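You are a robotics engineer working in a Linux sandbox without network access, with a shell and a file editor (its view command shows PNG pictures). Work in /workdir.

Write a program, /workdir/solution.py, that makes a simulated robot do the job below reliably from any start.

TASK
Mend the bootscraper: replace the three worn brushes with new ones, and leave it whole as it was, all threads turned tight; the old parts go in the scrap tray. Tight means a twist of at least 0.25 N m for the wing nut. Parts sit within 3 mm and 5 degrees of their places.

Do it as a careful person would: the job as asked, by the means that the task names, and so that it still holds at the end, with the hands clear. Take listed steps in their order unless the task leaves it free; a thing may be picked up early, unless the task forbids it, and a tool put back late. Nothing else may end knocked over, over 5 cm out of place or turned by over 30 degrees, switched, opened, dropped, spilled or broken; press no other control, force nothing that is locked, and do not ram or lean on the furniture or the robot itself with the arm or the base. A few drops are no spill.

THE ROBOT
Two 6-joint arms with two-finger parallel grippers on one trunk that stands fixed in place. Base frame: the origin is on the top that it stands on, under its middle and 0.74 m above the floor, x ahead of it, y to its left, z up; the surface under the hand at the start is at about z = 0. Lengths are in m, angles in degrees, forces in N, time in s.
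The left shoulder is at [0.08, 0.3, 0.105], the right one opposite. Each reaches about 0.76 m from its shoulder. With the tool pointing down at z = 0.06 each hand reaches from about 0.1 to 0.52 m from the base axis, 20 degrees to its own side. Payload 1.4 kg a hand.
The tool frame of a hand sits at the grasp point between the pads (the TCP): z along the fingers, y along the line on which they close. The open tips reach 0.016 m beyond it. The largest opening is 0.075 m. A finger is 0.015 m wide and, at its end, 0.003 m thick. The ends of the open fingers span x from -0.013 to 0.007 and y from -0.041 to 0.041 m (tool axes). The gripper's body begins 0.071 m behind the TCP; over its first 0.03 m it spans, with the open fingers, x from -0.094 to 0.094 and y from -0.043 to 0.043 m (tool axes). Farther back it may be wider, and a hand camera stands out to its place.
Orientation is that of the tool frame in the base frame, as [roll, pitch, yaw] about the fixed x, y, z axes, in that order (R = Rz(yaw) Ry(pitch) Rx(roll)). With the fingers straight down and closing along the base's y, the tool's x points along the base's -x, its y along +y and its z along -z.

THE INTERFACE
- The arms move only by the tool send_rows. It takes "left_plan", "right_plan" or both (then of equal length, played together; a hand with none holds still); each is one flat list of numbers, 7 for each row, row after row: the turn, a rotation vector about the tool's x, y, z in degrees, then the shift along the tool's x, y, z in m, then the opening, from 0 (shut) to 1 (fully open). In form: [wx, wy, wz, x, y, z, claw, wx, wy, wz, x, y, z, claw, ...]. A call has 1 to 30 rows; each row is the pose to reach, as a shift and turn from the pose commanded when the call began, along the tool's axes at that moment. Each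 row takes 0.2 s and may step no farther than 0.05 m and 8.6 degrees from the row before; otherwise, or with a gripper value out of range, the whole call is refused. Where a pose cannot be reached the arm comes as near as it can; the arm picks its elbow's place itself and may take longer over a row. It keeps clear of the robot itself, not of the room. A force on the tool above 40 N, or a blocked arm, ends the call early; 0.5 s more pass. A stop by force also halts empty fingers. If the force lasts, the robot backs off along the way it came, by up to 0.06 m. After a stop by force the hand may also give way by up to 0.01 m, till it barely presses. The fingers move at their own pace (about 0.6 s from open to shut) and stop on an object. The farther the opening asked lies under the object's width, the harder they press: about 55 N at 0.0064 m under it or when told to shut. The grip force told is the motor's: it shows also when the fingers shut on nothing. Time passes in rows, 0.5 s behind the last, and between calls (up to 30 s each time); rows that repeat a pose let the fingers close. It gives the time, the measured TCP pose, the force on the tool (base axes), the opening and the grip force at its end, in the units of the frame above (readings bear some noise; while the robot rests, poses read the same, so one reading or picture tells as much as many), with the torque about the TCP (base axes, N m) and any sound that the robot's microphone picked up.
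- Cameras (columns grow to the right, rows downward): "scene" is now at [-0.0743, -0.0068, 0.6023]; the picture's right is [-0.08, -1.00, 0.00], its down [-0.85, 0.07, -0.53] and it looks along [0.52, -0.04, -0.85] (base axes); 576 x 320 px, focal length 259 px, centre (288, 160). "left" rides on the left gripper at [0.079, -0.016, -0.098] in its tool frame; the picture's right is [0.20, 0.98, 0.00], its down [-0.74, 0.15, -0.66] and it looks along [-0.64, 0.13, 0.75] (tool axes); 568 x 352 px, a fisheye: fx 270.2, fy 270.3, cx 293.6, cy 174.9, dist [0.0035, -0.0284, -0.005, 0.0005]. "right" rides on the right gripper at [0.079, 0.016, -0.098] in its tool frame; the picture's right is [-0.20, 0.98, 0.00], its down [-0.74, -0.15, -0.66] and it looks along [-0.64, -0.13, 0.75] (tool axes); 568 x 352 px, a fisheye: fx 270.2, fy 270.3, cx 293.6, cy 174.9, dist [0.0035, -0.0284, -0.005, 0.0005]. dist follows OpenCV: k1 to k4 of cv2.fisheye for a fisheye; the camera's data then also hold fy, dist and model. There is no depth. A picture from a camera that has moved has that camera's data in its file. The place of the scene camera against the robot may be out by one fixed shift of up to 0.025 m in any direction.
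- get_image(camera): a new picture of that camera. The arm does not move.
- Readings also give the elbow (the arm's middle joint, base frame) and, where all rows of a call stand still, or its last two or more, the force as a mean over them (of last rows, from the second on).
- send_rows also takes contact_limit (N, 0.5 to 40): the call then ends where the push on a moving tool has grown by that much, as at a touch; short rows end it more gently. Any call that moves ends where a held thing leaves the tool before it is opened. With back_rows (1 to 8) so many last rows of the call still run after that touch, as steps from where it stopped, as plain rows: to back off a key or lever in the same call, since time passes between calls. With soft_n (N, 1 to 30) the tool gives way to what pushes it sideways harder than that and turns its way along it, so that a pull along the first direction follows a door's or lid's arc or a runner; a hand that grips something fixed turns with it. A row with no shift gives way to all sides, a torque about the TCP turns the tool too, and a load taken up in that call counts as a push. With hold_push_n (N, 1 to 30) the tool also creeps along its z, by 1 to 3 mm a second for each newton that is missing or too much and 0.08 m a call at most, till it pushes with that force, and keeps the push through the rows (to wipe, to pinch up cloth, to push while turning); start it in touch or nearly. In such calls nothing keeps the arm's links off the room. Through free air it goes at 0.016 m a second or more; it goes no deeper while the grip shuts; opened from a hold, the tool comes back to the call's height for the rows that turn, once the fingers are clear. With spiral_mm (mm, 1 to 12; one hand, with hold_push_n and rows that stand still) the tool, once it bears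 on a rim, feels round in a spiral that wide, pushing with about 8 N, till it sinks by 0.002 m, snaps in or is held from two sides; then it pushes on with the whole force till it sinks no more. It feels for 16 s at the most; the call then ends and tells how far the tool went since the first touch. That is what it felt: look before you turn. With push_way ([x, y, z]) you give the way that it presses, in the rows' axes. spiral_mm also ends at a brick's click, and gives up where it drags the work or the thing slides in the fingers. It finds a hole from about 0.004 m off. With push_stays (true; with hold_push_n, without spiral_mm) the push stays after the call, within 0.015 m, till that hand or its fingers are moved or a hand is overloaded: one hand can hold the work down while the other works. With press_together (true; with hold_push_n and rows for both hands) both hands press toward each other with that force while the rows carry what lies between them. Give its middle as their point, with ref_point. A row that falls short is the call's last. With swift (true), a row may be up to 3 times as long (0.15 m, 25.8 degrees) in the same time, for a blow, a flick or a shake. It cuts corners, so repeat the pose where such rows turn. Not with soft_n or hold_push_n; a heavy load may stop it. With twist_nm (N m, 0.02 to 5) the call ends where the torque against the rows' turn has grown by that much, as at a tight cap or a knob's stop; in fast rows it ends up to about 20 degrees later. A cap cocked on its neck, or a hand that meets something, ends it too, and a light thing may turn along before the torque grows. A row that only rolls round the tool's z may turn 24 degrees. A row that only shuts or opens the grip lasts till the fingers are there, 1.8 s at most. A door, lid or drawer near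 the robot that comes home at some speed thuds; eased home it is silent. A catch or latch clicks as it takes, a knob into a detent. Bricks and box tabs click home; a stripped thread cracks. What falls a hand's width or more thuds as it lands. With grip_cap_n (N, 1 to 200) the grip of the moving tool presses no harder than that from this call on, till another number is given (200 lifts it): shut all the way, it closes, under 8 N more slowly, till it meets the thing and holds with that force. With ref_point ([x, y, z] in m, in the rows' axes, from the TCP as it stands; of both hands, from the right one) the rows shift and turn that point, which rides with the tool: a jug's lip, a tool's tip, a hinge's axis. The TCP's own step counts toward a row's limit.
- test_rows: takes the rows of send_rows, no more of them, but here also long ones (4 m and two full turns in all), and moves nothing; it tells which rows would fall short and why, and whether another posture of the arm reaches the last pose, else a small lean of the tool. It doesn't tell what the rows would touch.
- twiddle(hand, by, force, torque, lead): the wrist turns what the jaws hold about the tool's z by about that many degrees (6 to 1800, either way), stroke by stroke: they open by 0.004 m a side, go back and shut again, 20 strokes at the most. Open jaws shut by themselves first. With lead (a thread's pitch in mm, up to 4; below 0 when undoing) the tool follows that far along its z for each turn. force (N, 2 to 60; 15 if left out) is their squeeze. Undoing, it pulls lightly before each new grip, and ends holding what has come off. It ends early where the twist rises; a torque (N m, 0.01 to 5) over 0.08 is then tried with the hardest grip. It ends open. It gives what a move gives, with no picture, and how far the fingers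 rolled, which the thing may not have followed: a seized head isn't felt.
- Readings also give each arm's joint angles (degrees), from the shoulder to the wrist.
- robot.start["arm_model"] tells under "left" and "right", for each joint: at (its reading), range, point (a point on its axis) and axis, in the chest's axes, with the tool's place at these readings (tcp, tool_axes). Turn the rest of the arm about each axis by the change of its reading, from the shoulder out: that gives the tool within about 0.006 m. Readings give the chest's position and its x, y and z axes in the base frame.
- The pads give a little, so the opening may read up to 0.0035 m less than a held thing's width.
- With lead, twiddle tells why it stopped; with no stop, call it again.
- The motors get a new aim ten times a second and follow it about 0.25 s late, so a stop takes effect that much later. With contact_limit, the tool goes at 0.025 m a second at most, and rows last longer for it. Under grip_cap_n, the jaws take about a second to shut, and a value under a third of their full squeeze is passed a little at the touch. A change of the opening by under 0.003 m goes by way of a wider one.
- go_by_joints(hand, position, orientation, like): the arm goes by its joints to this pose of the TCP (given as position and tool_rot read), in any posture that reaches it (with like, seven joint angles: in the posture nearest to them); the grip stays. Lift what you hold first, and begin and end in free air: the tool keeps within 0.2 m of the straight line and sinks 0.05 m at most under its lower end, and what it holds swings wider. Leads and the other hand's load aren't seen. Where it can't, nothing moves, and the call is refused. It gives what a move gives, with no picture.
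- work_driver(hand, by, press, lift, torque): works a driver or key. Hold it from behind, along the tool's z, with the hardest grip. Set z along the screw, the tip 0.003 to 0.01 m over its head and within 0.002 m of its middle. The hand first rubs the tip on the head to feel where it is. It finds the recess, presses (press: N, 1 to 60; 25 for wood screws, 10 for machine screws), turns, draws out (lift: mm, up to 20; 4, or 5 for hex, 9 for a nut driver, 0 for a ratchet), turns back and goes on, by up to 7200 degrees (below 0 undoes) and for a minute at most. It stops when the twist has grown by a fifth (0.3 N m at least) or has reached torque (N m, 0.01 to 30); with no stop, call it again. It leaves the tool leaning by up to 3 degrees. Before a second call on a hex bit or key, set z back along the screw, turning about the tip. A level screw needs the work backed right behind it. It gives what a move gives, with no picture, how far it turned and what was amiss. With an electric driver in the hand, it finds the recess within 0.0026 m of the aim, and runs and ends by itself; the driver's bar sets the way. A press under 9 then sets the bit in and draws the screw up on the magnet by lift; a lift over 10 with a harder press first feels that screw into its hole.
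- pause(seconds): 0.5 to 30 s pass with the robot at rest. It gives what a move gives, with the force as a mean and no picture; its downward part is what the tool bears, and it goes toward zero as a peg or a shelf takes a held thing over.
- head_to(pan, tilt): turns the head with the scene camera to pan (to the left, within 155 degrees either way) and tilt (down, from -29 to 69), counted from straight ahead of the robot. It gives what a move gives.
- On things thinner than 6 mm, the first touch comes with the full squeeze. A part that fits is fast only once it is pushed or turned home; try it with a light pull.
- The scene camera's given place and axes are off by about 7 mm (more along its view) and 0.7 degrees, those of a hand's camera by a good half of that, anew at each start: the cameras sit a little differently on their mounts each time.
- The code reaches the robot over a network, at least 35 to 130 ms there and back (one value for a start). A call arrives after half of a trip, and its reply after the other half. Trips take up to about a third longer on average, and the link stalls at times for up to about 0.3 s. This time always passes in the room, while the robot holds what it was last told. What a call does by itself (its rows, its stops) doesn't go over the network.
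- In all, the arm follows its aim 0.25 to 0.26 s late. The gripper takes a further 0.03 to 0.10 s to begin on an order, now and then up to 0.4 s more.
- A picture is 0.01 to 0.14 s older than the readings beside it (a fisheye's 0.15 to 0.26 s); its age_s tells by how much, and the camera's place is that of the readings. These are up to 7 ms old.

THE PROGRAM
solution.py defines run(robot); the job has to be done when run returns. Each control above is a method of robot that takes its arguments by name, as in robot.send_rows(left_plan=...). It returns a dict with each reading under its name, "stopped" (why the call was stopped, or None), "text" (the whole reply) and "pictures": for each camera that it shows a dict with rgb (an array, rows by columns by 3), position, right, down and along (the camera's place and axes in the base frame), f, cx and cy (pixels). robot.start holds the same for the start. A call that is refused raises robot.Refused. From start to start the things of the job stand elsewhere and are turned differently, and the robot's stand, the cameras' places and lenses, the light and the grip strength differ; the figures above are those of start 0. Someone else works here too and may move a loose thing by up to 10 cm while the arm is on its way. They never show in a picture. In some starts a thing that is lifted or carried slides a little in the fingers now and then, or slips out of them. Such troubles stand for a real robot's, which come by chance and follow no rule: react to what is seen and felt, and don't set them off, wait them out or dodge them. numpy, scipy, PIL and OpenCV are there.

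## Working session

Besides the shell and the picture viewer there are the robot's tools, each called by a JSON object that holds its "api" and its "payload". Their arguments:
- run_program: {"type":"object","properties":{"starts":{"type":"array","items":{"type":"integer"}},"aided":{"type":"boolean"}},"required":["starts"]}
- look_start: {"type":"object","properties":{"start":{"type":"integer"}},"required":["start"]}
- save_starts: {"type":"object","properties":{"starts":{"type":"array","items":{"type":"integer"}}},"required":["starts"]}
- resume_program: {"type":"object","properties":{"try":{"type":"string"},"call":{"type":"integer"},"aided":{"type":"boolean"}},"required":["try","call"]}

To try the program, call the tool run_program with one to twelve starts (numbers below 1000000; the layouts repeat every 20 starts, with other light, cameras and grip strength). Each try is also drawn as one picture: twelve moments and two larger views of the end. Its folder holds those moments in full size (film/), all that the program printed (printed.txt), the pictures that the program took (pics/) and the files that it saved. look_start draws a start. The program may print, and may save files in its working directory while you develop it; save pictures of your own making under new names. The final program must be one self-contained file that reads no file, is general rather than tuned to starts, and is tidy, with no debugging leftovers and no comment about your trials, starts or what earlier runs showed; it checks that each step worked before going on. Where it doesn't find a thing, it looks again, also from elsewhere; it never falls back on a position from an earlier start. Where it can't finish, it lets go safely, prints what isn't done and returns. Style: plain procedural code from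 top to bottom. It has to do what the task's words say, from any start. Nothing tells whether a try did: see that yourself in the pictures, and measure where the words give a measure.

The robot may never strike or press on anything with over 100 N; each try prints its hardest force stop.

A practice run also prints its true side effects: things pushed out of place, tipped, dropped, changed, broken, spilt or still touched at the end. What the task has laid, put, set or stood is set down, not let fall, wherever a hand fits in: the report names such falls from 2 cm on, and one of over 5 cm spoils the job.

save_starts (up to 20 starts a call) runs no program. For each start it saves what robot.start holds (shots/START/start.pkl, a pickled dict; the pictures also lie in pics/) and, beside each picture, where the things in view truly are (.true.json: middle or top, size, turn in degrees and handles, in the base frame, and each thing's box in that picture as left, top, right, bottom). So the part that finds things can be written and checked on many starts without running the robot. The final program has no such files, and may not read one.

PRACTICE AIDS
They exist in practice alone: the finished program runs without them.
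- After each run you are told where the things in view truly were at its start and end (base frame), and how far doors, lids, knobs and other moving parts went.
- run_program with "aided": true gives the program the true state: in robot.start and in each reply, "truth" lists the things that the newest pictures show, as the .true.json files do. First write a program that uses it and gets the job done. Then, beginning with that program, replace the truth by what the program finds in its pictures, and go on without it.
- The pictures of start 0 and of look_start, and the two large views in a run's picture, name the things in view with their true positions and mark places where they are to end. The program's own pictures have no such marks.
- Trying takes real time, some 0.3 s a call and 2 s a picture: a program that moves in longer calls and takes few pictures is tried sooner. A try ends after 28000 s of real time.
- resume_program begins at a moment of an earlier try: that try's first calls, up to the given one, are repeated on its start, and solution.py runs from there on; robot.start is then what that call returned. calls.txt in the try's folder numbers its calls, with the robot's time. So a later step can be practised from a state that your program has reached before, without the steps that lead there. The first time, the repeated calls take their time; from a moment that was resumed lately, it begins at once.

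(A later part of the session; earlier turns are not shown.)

View /workdir/pics/all0.png

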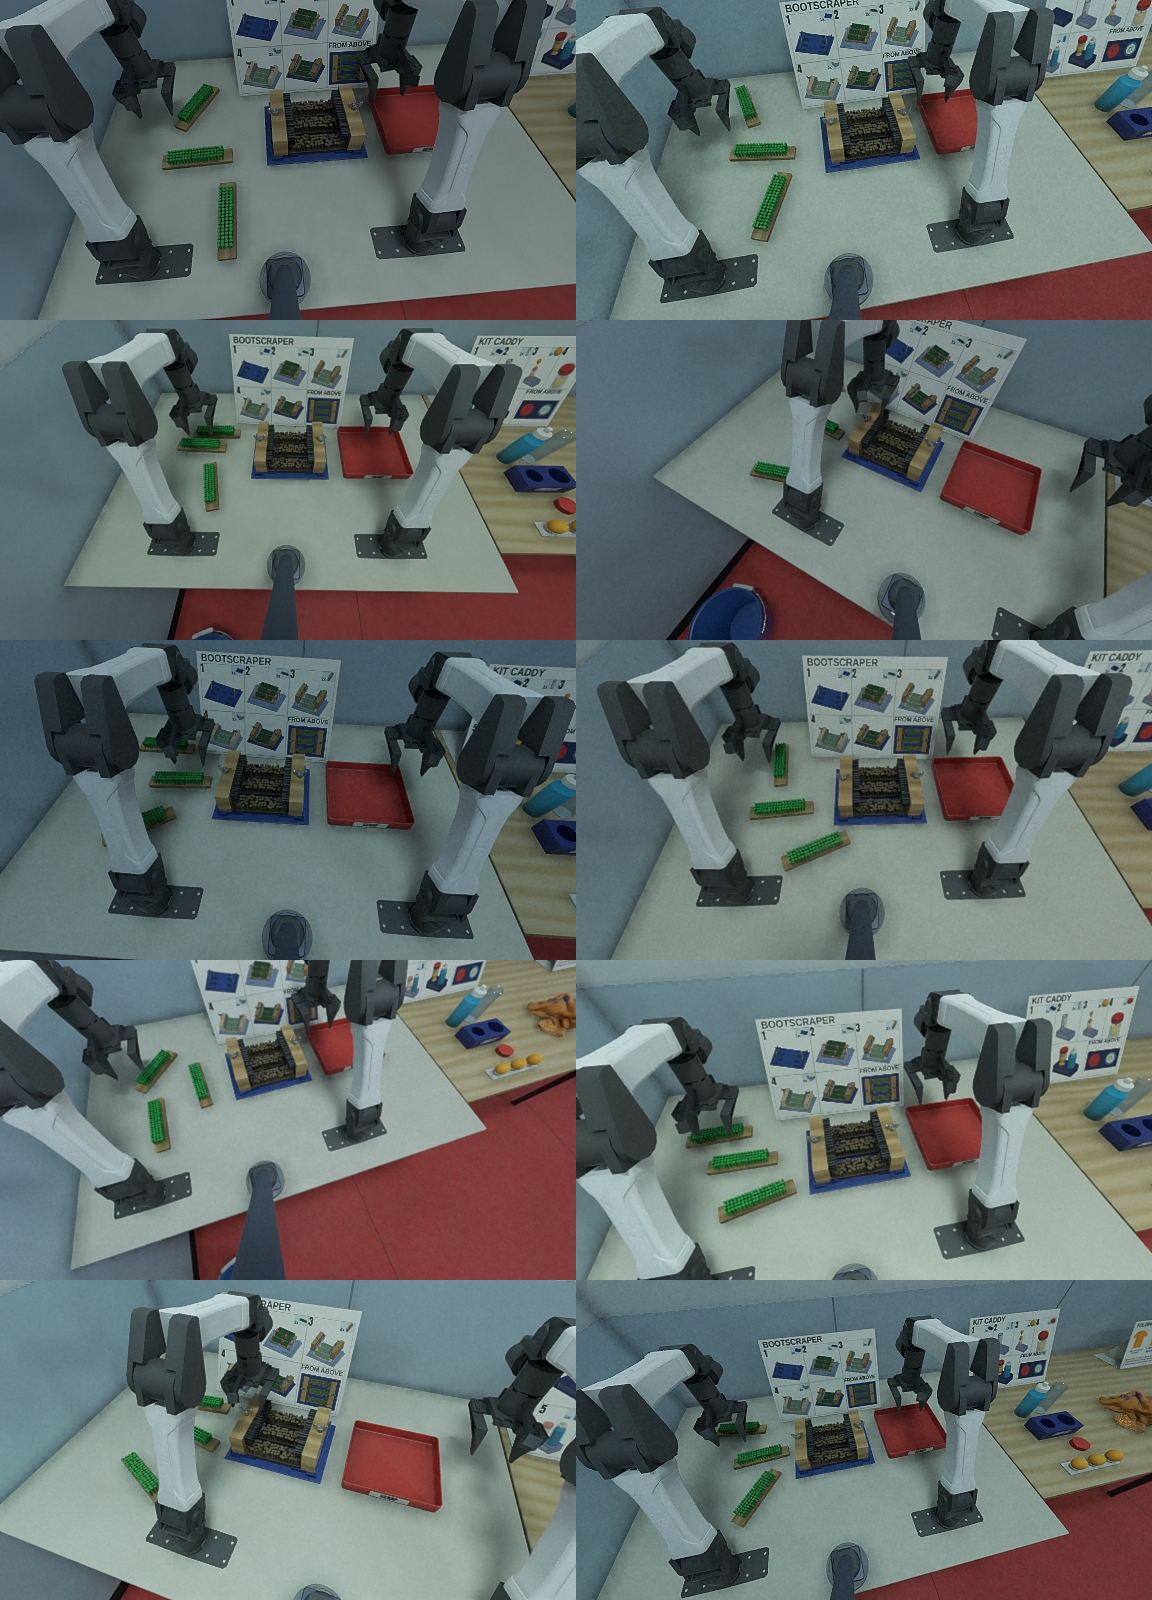

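View /workdir/pics/all1.png

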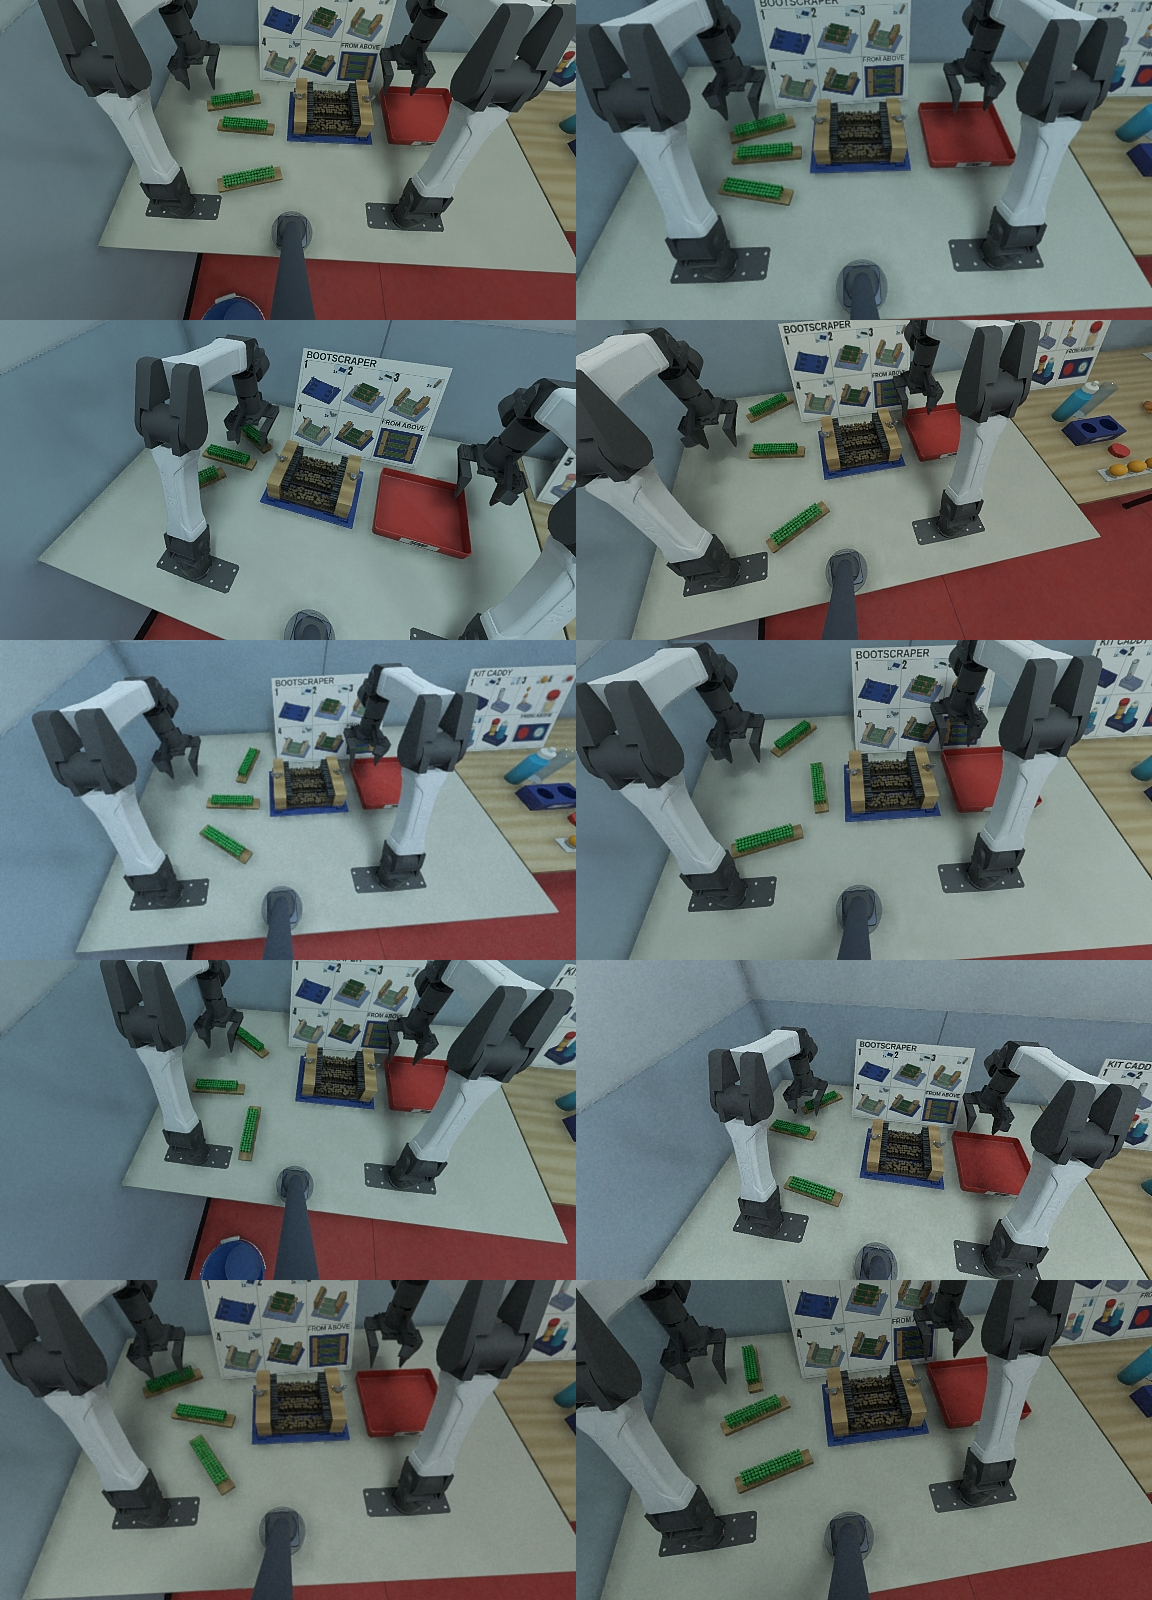

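```bash
cd /workdir; mkdir -p dev; cat > dev/lib0.py <<'EOF'
import numpy as np, cv2, pickle
from scipy.spatial.transform import Rotation as Rot
CMD={}
def rpy(a): return Rot.from_euler('xyz',a,degrees=True).as_matrix()
def meas(r,h): return np.array(r[h+'_position']), rpy(r[h+'_tool_rot'])
def down(yaw=0,pitch=0,roll=0):
    # pitch>0: fingers lean forward (away along the camera->tcp direction)
    return Rot.from_euler('z',yaw,degrees=True).as_matrix()@Rot.from_euler('y',-pitch,degrees=True).as_matrix()@Rot.from_euler('x',roll,degrees=True).as_matrix()@np.diag([-1.,1,-1])
def init(robot):
    for h in('left','right'):
        p,R=meas(robot.start,h); CMD[h]=[p,R,1.0]
def move(robot,h,p=None,R=None,g=None,step=0.04,astep=8,hold=0,**kw):
    p0,R0,g0=CMD[h]
    p=p0 if p is None else np.array(p,float); R=R0 if R is None else R; g=g0 if g is None else g
    d=R0.T@(p-p0); w=Rot.from_matrix(R0.T@R).as_rotvec(degrees=True)
    n=int(max(1,np.ceil(np.linalg.norm(d)/step),np.ceil(np.linalg.norm(w)/astep)))
    if n+hold>30:
        move(robot,h,p0+(p-p0)/2,R0@Rot.from_rotvec(w/2,degrees=True).as_matrix(),g,step,astep,**kw)
        return move(robot,h,p,R,g,step,astep,hold,**kw)
    rows=[]
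    for i in range(1,n+1+hold):
        t=min(1,i/n); rows+=list(w*t)+list(d*t)+[g]
    r=robot.send_rows(**{h+'_plan':[float(x) for x in rows]},**kw)
    CMD[h]=[p,R,g]
    pm,Rm=meas(r,h)
    print(h,'cmd',p.round(4),'err mm',((pm-p)*1000).round(1),'rot',Rot.from_matrix(Rm@R.T).as_rotvec(degrees=True).round(1),'F',r[h+'_ft_force'],'gap',r[h+'_finger_gap'],'stop',r['stopped'],'t',r['time_s'],list(r.get('pictures',{})))
    return r
EOF
cat > dev/e1.py <<'EOF'
def run(robot):
    init(robot)
    T={t['name']:t for t in robot.start['truth']} if isinstance(robot.start['truth'],list) else None
    print(robot.start['truth'])
    print([a for a in dir(robot) if not a.startswith('_')])
    bx,by=0.385,-0.008
    r=move(robot,'right',[0.40,-0.25,0.22],down(0))
    print(r['text']); print(r.keys())
    r=move(robot,'right',[0.48,-0.03,0.2],down(0,45))
    r=robot.get_image(camera='right'); print(r['text']); print(r.keys())
    r=move(robot,'right',[0.54,0.07,0.17],down(0,50)); robot.get_image(camera='right')
    r=move(robot,'right',[0.54,-0.03,0.17],down(0,50)); robot.get_image(camera='right')
    r=move(robot,'right',[0.54,-0.13,0.17],down(0,50)); robot.get_image(camera='right')
    r=move(robot,'right',[0.42,-0.03,0.17],down(0,0)); robot.get_image(camera='right')
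    r=move(robot,'right',[0.385,-0.109,0.15],down(0,0)); robot.get_image(camera='right')
    r=move(robot,'right',[0.385,-0.109,0.15],down(90,0)); robot.get_image(camera='right')
    r=move(robot,'right',[0.3,-0.109,0.15],down(0,0)); robot.get_image(camera='right')
    r=move(robot,'right',[0.24,-0.109,0.07],down(0,0)); robot.get_image(camera='right')
    r=move(robot,'right',[0.24,-0.03,0.07],down(0,0)); robot.get_image(camera='right')
    r=move(robot,'right',[0.24,-0.25,0.15],down(0,0)); 
    r=move(robot,'left',[0.251,0.257,0.08],down(-80,0)); robot.get_image(camera='left')
    r=move(robot,'left',[0.251,0.257,0.08],down(13,0)); robot.get_image(camera='left')
    robot.get_image(camera='scene')
EOF
cat dev/lib0.py dev/e1.py > solution.py
```

```text
(no output)
```

{"api": "run_program", "payload": {"starts": [2], "aided": true}}

```text
start 2: the program ran to its end; ended at 26 s after 27 calls; force stops 1, the hardest at 44 N; side effects: bb base was pushed out of place; picture: runs/002_start2/film.png
truly, at the start (base frame, m): green sole brush middle [0.251, 0.257, 0.019], turned -167.0 degrees; green sole brush middle [0.418, 0.327, 0.019], turned -93.0 degrees; green sole brush middle [0.485, 0.283, 0.019], turned -89.0 degrees; black side brush middle [0.385, 0.078, 0.054], turned 90.0 degrees; black side brush middle [0.385, -0.093, 0.054], turned -90.0 degrees; wing nut middle [0.385, 0.094, 0.097], turned -90.0 degrees; wing nut middle [0.385, -0.109, 0.097], turned -90.0 degrees; worn brush middle [0.323, -0.008, 0.027], turned -90.0 degrees; worn brush middle [0.385, -0.008, 0.027], turned -90.0 degrees; worn brush middle [0.447, -0.008, 0.027], turned -90.0 degrees; scrap top [0.395, -0.308, 0.004], turned -90.0 degrees; scrap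 tray middle [0.395, -0.308, 0.018], turned -90.0 degrees; bootscraper base middle [0.385, -0.008, 0.05], turned -90.0 degrees; leaflet middle [0.631, -0.003, 0.133], turned -93.0 degrees
truly, at the end (base frame, m): green sole brush middle [0.251, 0.257, 0.019], turned -167.0 degrees; green sole brush middle [0.418, 0.327, 0.019], turned -93.0 degrees; green sole brush middle [0.485, 0.283, 0.019], turned -89.0 degrees; black side brush middle [0.265, 0.038, 0.054], turned 130.0 degrees; black side brush middle [0.373, -0.094, 0.054], turned -49.0 degrees; wing nut middle [0.254, 0.05, 0.097], turned -50.0 degrees; wing nut middle [0.385, -0.107, 0.097], turned -49.0 degrees; worn brush middle [0.271, -0.067, 0.027], turned -50.0 degrees; worn brush middle [0.319, -0.028, 0.027], turned -50.0 degrees; worn brush middle [0.368, 0.011, 0.027], turned -50.0 degrees; scrap top [0.396, -0.313, 0.004], turned -89.0 degrees; scrap tray middle [0.396, -0.313, 0.018], turned -89.0 degrees; bootscraper base middle [0.32, -0.028, 0.05], turned -50.0 degrees
052]
chest axes: [[1.0, 0.0, 0.0], [0.0, 1.0, 0.0], [0.0, 0.0, 1.0]]
head pan, tilt: [0.4, 59.6]
dict_keys(['stopped', 'text', 'time_s', 'left_position', 'left_tool_rot', 'left_ft_force', 'left_moment', 'left_finger_gap', 'left_gripper_force', 'left_joint angles', 'left_elbow', 'right_position', 'right_tool_rot', 'right_ft_force', 'right_moment', 'right_finger_gap', 'right_gripper_force', 'right_joint angles', 'right_elbow', 'right hand out of reach, approached as far as the arm can', "right joints allow a turn about the tool's z of", 'chest position', 'chest axes', 'head pan, tilt', 'truth', 'pictures'])
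right cmd [ 0.48 -0.03  0.2 ] err mm [ -3.8 -33.4 -65. ] rot [1.1 0.8 0.1] F [-1.8, -1.1, 0.2] gap 0.0749 stop None t 2.6 []
taken
dict_keys(['stopped', 'text', 'taken', 'truth', 'pictures'])
right cmd [0.54 0.07 0.17] err mm [ -5.7 -35.5 -70.3] rot [0.8 1.4 0.2] F [-6.0, -6.7, -2.6] gap 0.0749 stop None t 4.0 []
right cmd [ 0.54 -0.03  0.17] err mm [ -3.6 -33.7 -78.8] rot [ 0.   1.8 -0.4] F [6.2, 4.0, 1.2] gap 0.0749 stop None t 5.2 []
right cmd [ 0.54 -0.13  0.17] err mm [ -3.7  31.6 -75.4] rot [11.1 -0.7  0.8] F [4.2, 20.3, -4.5] gap 0.0749 stop None t 6.5 []
right cmd [ 0.42 -0.03  0.17] err mm [  3.4 -56.4 -70. ] rot [-2.4 -1.8 -0.2] F [3.7, -1.6, 1.8] gap 0.0749 stop None t 8.5 []
right cmd [ 0.385 -0.109  0.15 ] err mm [ 18.4  -1.9 -75.9] rot [ 6.5 -5.3 -0.5] F [6.0, 11.5, 0.8] gap 0.0749 stop None t 9.7 []
right cmd [ 0.385 -0.109  0.15 ] err mm [ 14.   22.4 -71.9] rot [ 16.3  -3.3 -21.5] F [6.5, 18.2, 2.8] gap 0.0752 stop None t 12.7 []
right cmd [ 0.3   -0.109  0.15 ] err mm [  2.6 -34.  -77.1] rot [ 1.3 -1.4  0.9] F [4.5, 3.9, 1.2] gap 0.0749 stop None t 15.8 []
right cmd [ 0.24  -0.109  0.07 ] err mm [ 46.9 -34.2 -12.4] rot [  5.2 -11.8  -1. ] F [-2.8, -2.6, 4.5] gap 0.0749 stop stopped in row 3 (right hand): the force on the tool passed its limit at 44 N (the readings are from after the stop); the commanded pose is now the measured one t 17.2 []
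right cmd [ 0.24 -0.03  0.07] err mm [ 37.1 -81.9  -4. ] rot [-4.8 -9.1 -3.3] F [-4.5, -15.1, 9.1] gap 0.0749 stop None t 18.2 []
right cmd [ 0.24 -0.25  0.15] err mm [ 29.1 -38.6 -38.1] rot [ 4.5 -9.7 -1.5] F [0.1, 0.8, -2.2] gap 0.0749 stop None t 20.1 []
left cmd [0.251 0.257 0.08 ] err mm [ 0.2  1.3 -0.4] rot [-0.   0.6  0.9] F [3.0, -0.7, 1.6] gap 0.0749 stop None t 22.9 []
left cmd [0.251 0.257 0.08 ] err mm [-0.3 -1.4 -0.9] rot [-0.   0.2 -0.7] F [0.9, -0.8, 1.1] gap 0.0749 stop None t 25.9 []
```

```bash
cd /workdir; ls -R runs/002_start2 | head -80; cut -c1-1500 runs/002_start2/printed.txt | head -40; cat runs/002_start2/calls.txt | cut -c1-200
```

```text
runs/002_start2:
calls.txt
film
film.png
pics
printed.txt
solution.py

runs/002_start2/film:
00_0s.png
01_5s.png
02_5s.png
03_13s.png
04_13s.png
05_18s.png
06_18s.png
07_26s.png
08_26s.png
09_26s.png
10_26s.png
11_26s.png

runs/002_start2/pics:
000_left.json
000_left.png
000_right.json
000_right.png
000_scene.json
000_scene.png
003_right.json
003_right.png
005_right.json
005_right.png
008_right.json
008_right.png
010_right.json
010_right.png
012_right.json
012_right.png
014_right.json
014_right.png
017_right.json
017_right.png
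019_right.json
019_right.png
021_right.json
021_right.png
024_right.json
024_right.png
027_left.json
027_left.png
030_left.json
030_left.png
031_scene.json
031_scene.png
[{'name': 'green sole brush', 'centre': [0.251, 0.257, 0.019], 'size': [0.184, 0.04, 0.038], 'yaw': -167.0, 'tilt': 0, 'foot_top_z': [0.0, 0.038]}, {'name': 'green sole brush', 'centre': [0.418, 0.327, 0.019], 'size': [0.184, 0.04, 0.038], 'yaw': -93.0, 'tilt': 0, 'foot_top_z': [0.0, 0.038]}, {'name': 'green sole brush', 'centre': [0.485, 0.283, 0.019], 'size': [0.184, 0.04, 0.038], 'yaw': -89.0, 'tilt': 0, 'foot_top_z': [0.0, 0.038]}, {'name': 'black side brush', 'centre': [0.385, 0.078, 0.054], 'size': [0.056, 0.176, 0.064], 'yaw': 90.0, 'tilt': 0, 'foot_top_z': [0.022, 0.086]}, {'name': 'black side brush', 'centre': [0.385, -0.093, 0.054], 'size': [0.056, 0.176, 0.064], 'yaw': -90.0, 'tilt': 0, 'foot_top_z': [0.022, 0.086]}, {'name': 'wing nut', 'centre': [0.385, 0.094, 0.097], 'size': [0.04, 0.017, 0.022], 'yaw': -90.0, 'tilt': 0, 'foot_top_z': [0.086, 0.108]}, {'name': 'wing nut', 'centre': [0.385, -0.109, 0.097], 'size': [0.04, 0.017, 0.022], 'yaw': -90.0, 'tilt': 0, 'foot_top_z': [0.086, 0.108]}, {'name': 'worn brush', 'centre': [0.323, -0.008, 0.027], 'size': [0.184, 0.04, 0.038], 'yaw': -90.0, 'tilt': 0, 'foot_top_z': [0.008, 0.046]}, {'name': 'worn brush', 'centre': [0.385, -0.008, 0.027], 'size': [0.184, 0.04, 0.038], 'yaw': -90.0, 'tilt': 0, 'foot_top_z': [0.008, 0.046]}, {'name': 'worn brush', 'centre': [0.447, -0.008, 0.027], 'size': [0.184, 0.04, 0.038], 'yaw': -90.0, 'tilt': 0, 'foot_top_z': [0.008, 0.046]}, {'name': 'scrap', 'top': [0.395, -0.308, 0.004], 'si
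['Refused', 'start']
right cmd [ 0.4  -0.25  0.22] err mm [ -5.  -34.2 -75.6] rot [ 0.4  1.6 -0. ] F [-1.4, -1.9, -2.6] gap 0.0749 stop None t 0.8 []
time_s: 0.8
left_position: [0.3975, 0.2945, 0.1143]
left_tool_rot: [-179.5, -0.8, -179.9]
left_ft_force: [0.5, 0.7, -0.6]
left_moment: [0.01, -0.01, 0.01]
left_finger_gap: 0.0749
left_gripper_force: 0.0
left_joint angles: [0.6, 25.3, 0.0, 76.2, 79.3, 89.5, 0.7]
left_elbow: [0.193, 0.299, 0.3438]
right_position: [0.395, -0.2842, 0.1444]
right_tool_rot: [179.6, -1.6, 180.0]
right_ft_force: [-1.4, -1.9, -2.6]
right_moment: [-0.03, -0.07, 0.02]
right_finger_gap: 0.0749
right_gripper_force: 0.0
right_joint angles: [2.2, 26.4, 0.0, 67.8, 87.4, 89.6, 2.2]
right_elbow: [0.197, -0.2949, 0.3423]
right hand out of reach, approached as far as the arm can: row 1 (row 1: joint 4 at its end (1 is at the shoulder); short by 0.007 m and 0.0 degrees)
right joints allow a turn about the tool's z of: [120.0, -120.0]
chest position: [-0.0, 0.0, 0.1052]
chest axes: [[1.0, 0.0, 0.0], [0.0, 1.0, 0.0], [0.0, 0.0, 1.0]]
head pan, tilt: [0.4, 59.6]
dict_keys(['stopped', 'text', 'time_s', 'left_position', 'left_tool_rot', 'left_ft_force', 'left_moment', 'left_finger_gap', 'left_gripper_force', 'left_joint angles', 'left_elbow', 'right_position', 'right_tool_rot', 'right_ft_force', 'right_moment', 'right_finger_gap', 'right_gripper_force', 'right_joint angles', 'right_elbow', 'right hand out of reach, approached as far as the arm can', "right joints allow a turn about the tool's z of", 'chest position', 'chest axes', 'head pan, tilt', 'truth', 'pictures'])
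right cmd [ 0.48 -0.03  0.2 ] err mm [ -3.8 -33.4 -65. ] rot [1.1 0.8 0.1] F [-1.8, -1.1, 0.2] gap 0.0749 stop None t 2.6 []
taken
dict_keys(['stopped', 'text', 'taken', 'truth', 'pictures'])
right cmd [0.54 0.07 0.17] err mm [ -5.7 -35.5 -70.3] rot [0.8 1.4 0.2] F [-6.0, -6.7, -2.6] gap 0.0749 stop None t 4.0 []
right cmd [ 0.54 -0.03  0.17] err mm [ -3.6 -33.7 -78.8] rot [ 0.   1.8 -0.4] F [6.2, 4.0, 1.2] gap 0.0749 stop None t 5.2 []
right cmd [ 0.54 -0.13  0.17] err mm [ -3.7  31.6 -75.4] rot [11.1 -0.7  0.8] F [4.2, 20.3, -4.5] gap 0.0749 stop None t 6.5 []
right cmd [ 0.42 -0.03  0.17] err mm [  3.4 -56.4 -70. ] rot [-2.4 -1.8 -0.2] F [3.7, -1.6, 1.8] gap 0.0749 stop None t 8.5 []
right cmd [ 0.385 -0.109  0.15 ] err mm [ 18.4  -1.9 -75.9] rot [ 6.5 -5.3 -0.5] F [6.0, 11.5, 0.8] gap 0.0749 stop None t 9.7 []
right cmd [ 0.385 -0.109  0.15 ] err mm [ 14.   22.4 -71.9] rot [ 16.3  -3.3 -21.5] F [6.5, 18.2, 2.8] gap 0.0752 stop None t 12.7 []
right cmd [ 0.3   -0.109  0.15 ] err mm [  2.6 -34.  -77.1] rot [ 1.3 -1.4  0.9] F [4.5, 3.9, 1.2] gap 0.0749 stop None t 15.8 []
right cmd [ 0.24  -0.109  0.07 ] err mm [ 46.9 -34.2 -12.4] rot [  5.2 -11.8  -1. ] F [-2.8, -2.6, 4.5] gap 0.0749 stop stopped in row 3 (right hand): the force on the tool passed its limit at 44 N (the readings are from after the stop); the commanded pose is now the measured one t 17.2 []
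right cmd [ 0.24 -0.03  0.07] err mm [ 37.1 -81.9  -4. ] rot [-4.8 -9.1 -3.3] F [-4.5, -15.1, 9.1] gap 0.0749 stop None t 18.2 []
right cmd [ 0.24 -0.25  0.15] err mm [ 29.1 -38.6 -38.1] rot [ 4.5 -9.7 -1.5] F [0.1, 0.8, -2.2] gap 0.0749 stop None t 20.1 []
left cmd [0.251 0.257 0.08 ] err mm [ 0.2  1.3 -0.4] rot [-0.   0.6  0.9] F [3.0, -0.7, 1.6] gap 0.0749 stop None t 22.9 []
1 0.8 s send_rows
2 2.6 s send_rows
3 2.6 s get_image
4 4.0 s send_rows
5 4.1 s get_image
6 5.2 s send_rows
7 5.3 s get_image
8 6.5 s send_rows
9 6.5 s get_image
10 8.5 s send_rows
11 8.5 s get_image
12 9.7 s send_rows
13 9.8 s get_image
14 12.7 s send_rows
15 12.8 s get_image
16 15.8 s send_rows
17 15.8 s get_image
18 17.2 s send_rows
19 17.3 s get_image
20 18.2 s send_rows
21 18.3 s get_image
22 20.1 s send_rows
23 22.9 s send_rows
24 22.9 s get_image
25 25.9 s send_rows
26 25.9 s get_image
27 26.0 s get_image
```

View /workdir/runs/002_start2/film.png

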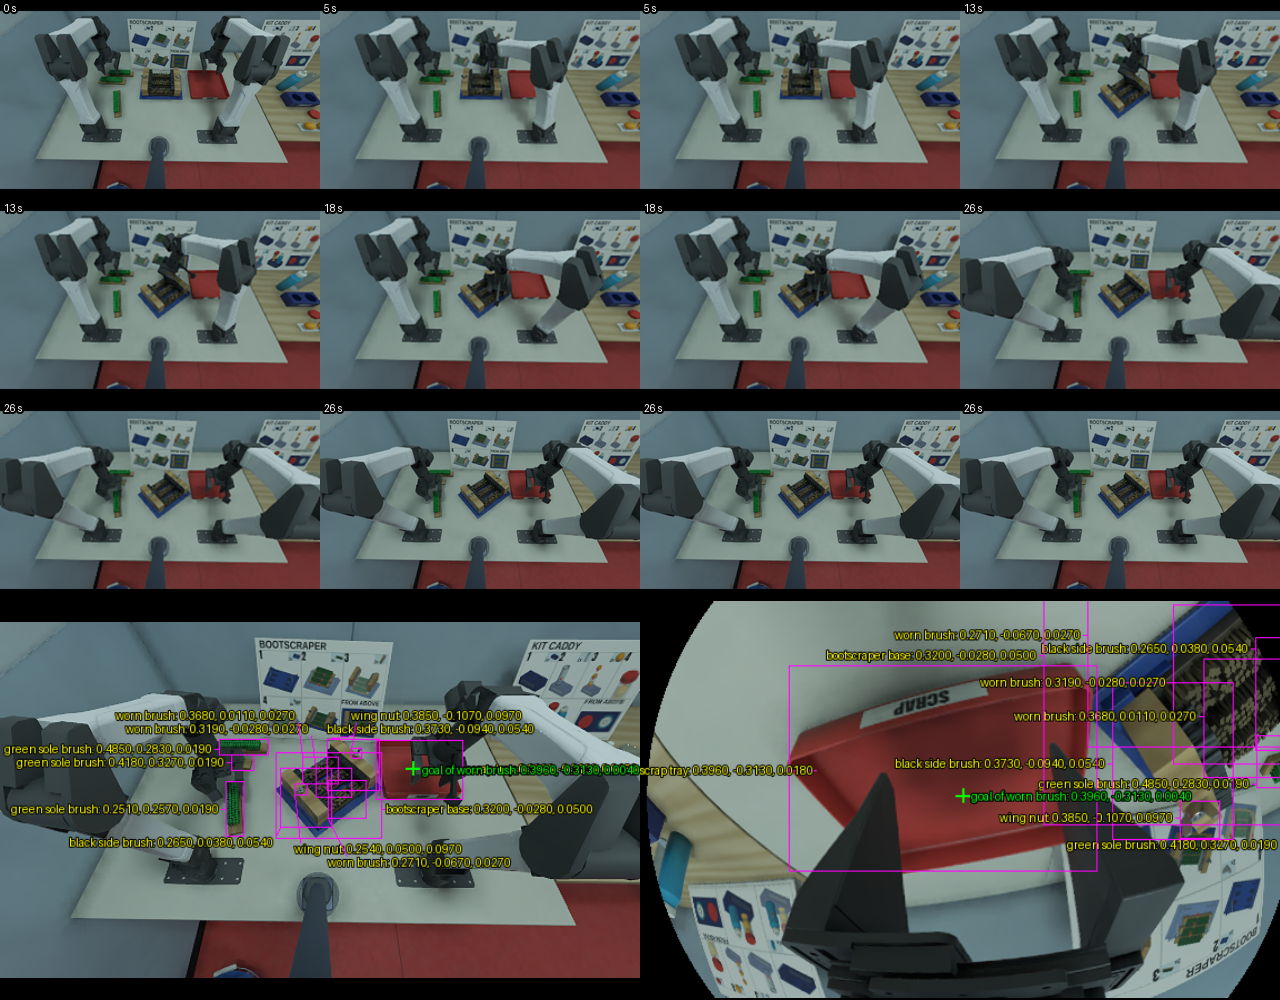

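```bash
cd /workdir; cat > dev/mont.py <<'EOF'
import sys,cv2,numpy as np,glob,os
# usage: mont.py out cols scale rot files...
out,cols,sc,rot=sys.argv[1],int(sys.argv[2]),float(sys.argv[3]),int(sys.argv[4])
ims=[]
for f in sys.argv[5:]:
    im=cv2.imread(f)
    if rot and 'scene' not in f: im=im[::-1,::-1]
    c=np.zeros((352,576,3),np.uint8); 
    if im.shape[0]>352 or im.shape[1]>576:
        s=min(352/im.shape[0],576/im.shape[1]); im=cv2.resize(im,None,fx=s,fy=s,interpolation=cv2.INTER_AREA)
    c[:im.shape[0],:im.shape[1]]=im[:352,:576]
    c=cv2.resize(c,None,fx=sc,fy=sc,interpolation=cv2.INTER_CUBIC if sc>1 else cv2.INTER_AREA)
    cv2.putText(c,os.path.basename(f)[:-4],(4,14),0,0.5,(0,255,255),1)
    ims.append(c)
while len(ims)%cols: ims.append(ims[0]*0)
cv2.imwrite(out,np.vstack([np.hstack(ims[i:i+cols]) for i in range(0,len(ims),cols)]))
EOF
p=runs/002_start2/pics; python3 dev/mont.py pics/m.png 2 1.6 1 $p/005_right.png $p/008_right.png $p/010_right.png $p/012_right.png $p/014_right.png $p/017_right.png; python3 dev/mont.py pics/m2.png 2 1.6 1 $p/019_right.png $p/021_right.png $p/024_right.png $p/027_left.png $p/030_left.png $p/003_right.png
```

```text
(no output)
```

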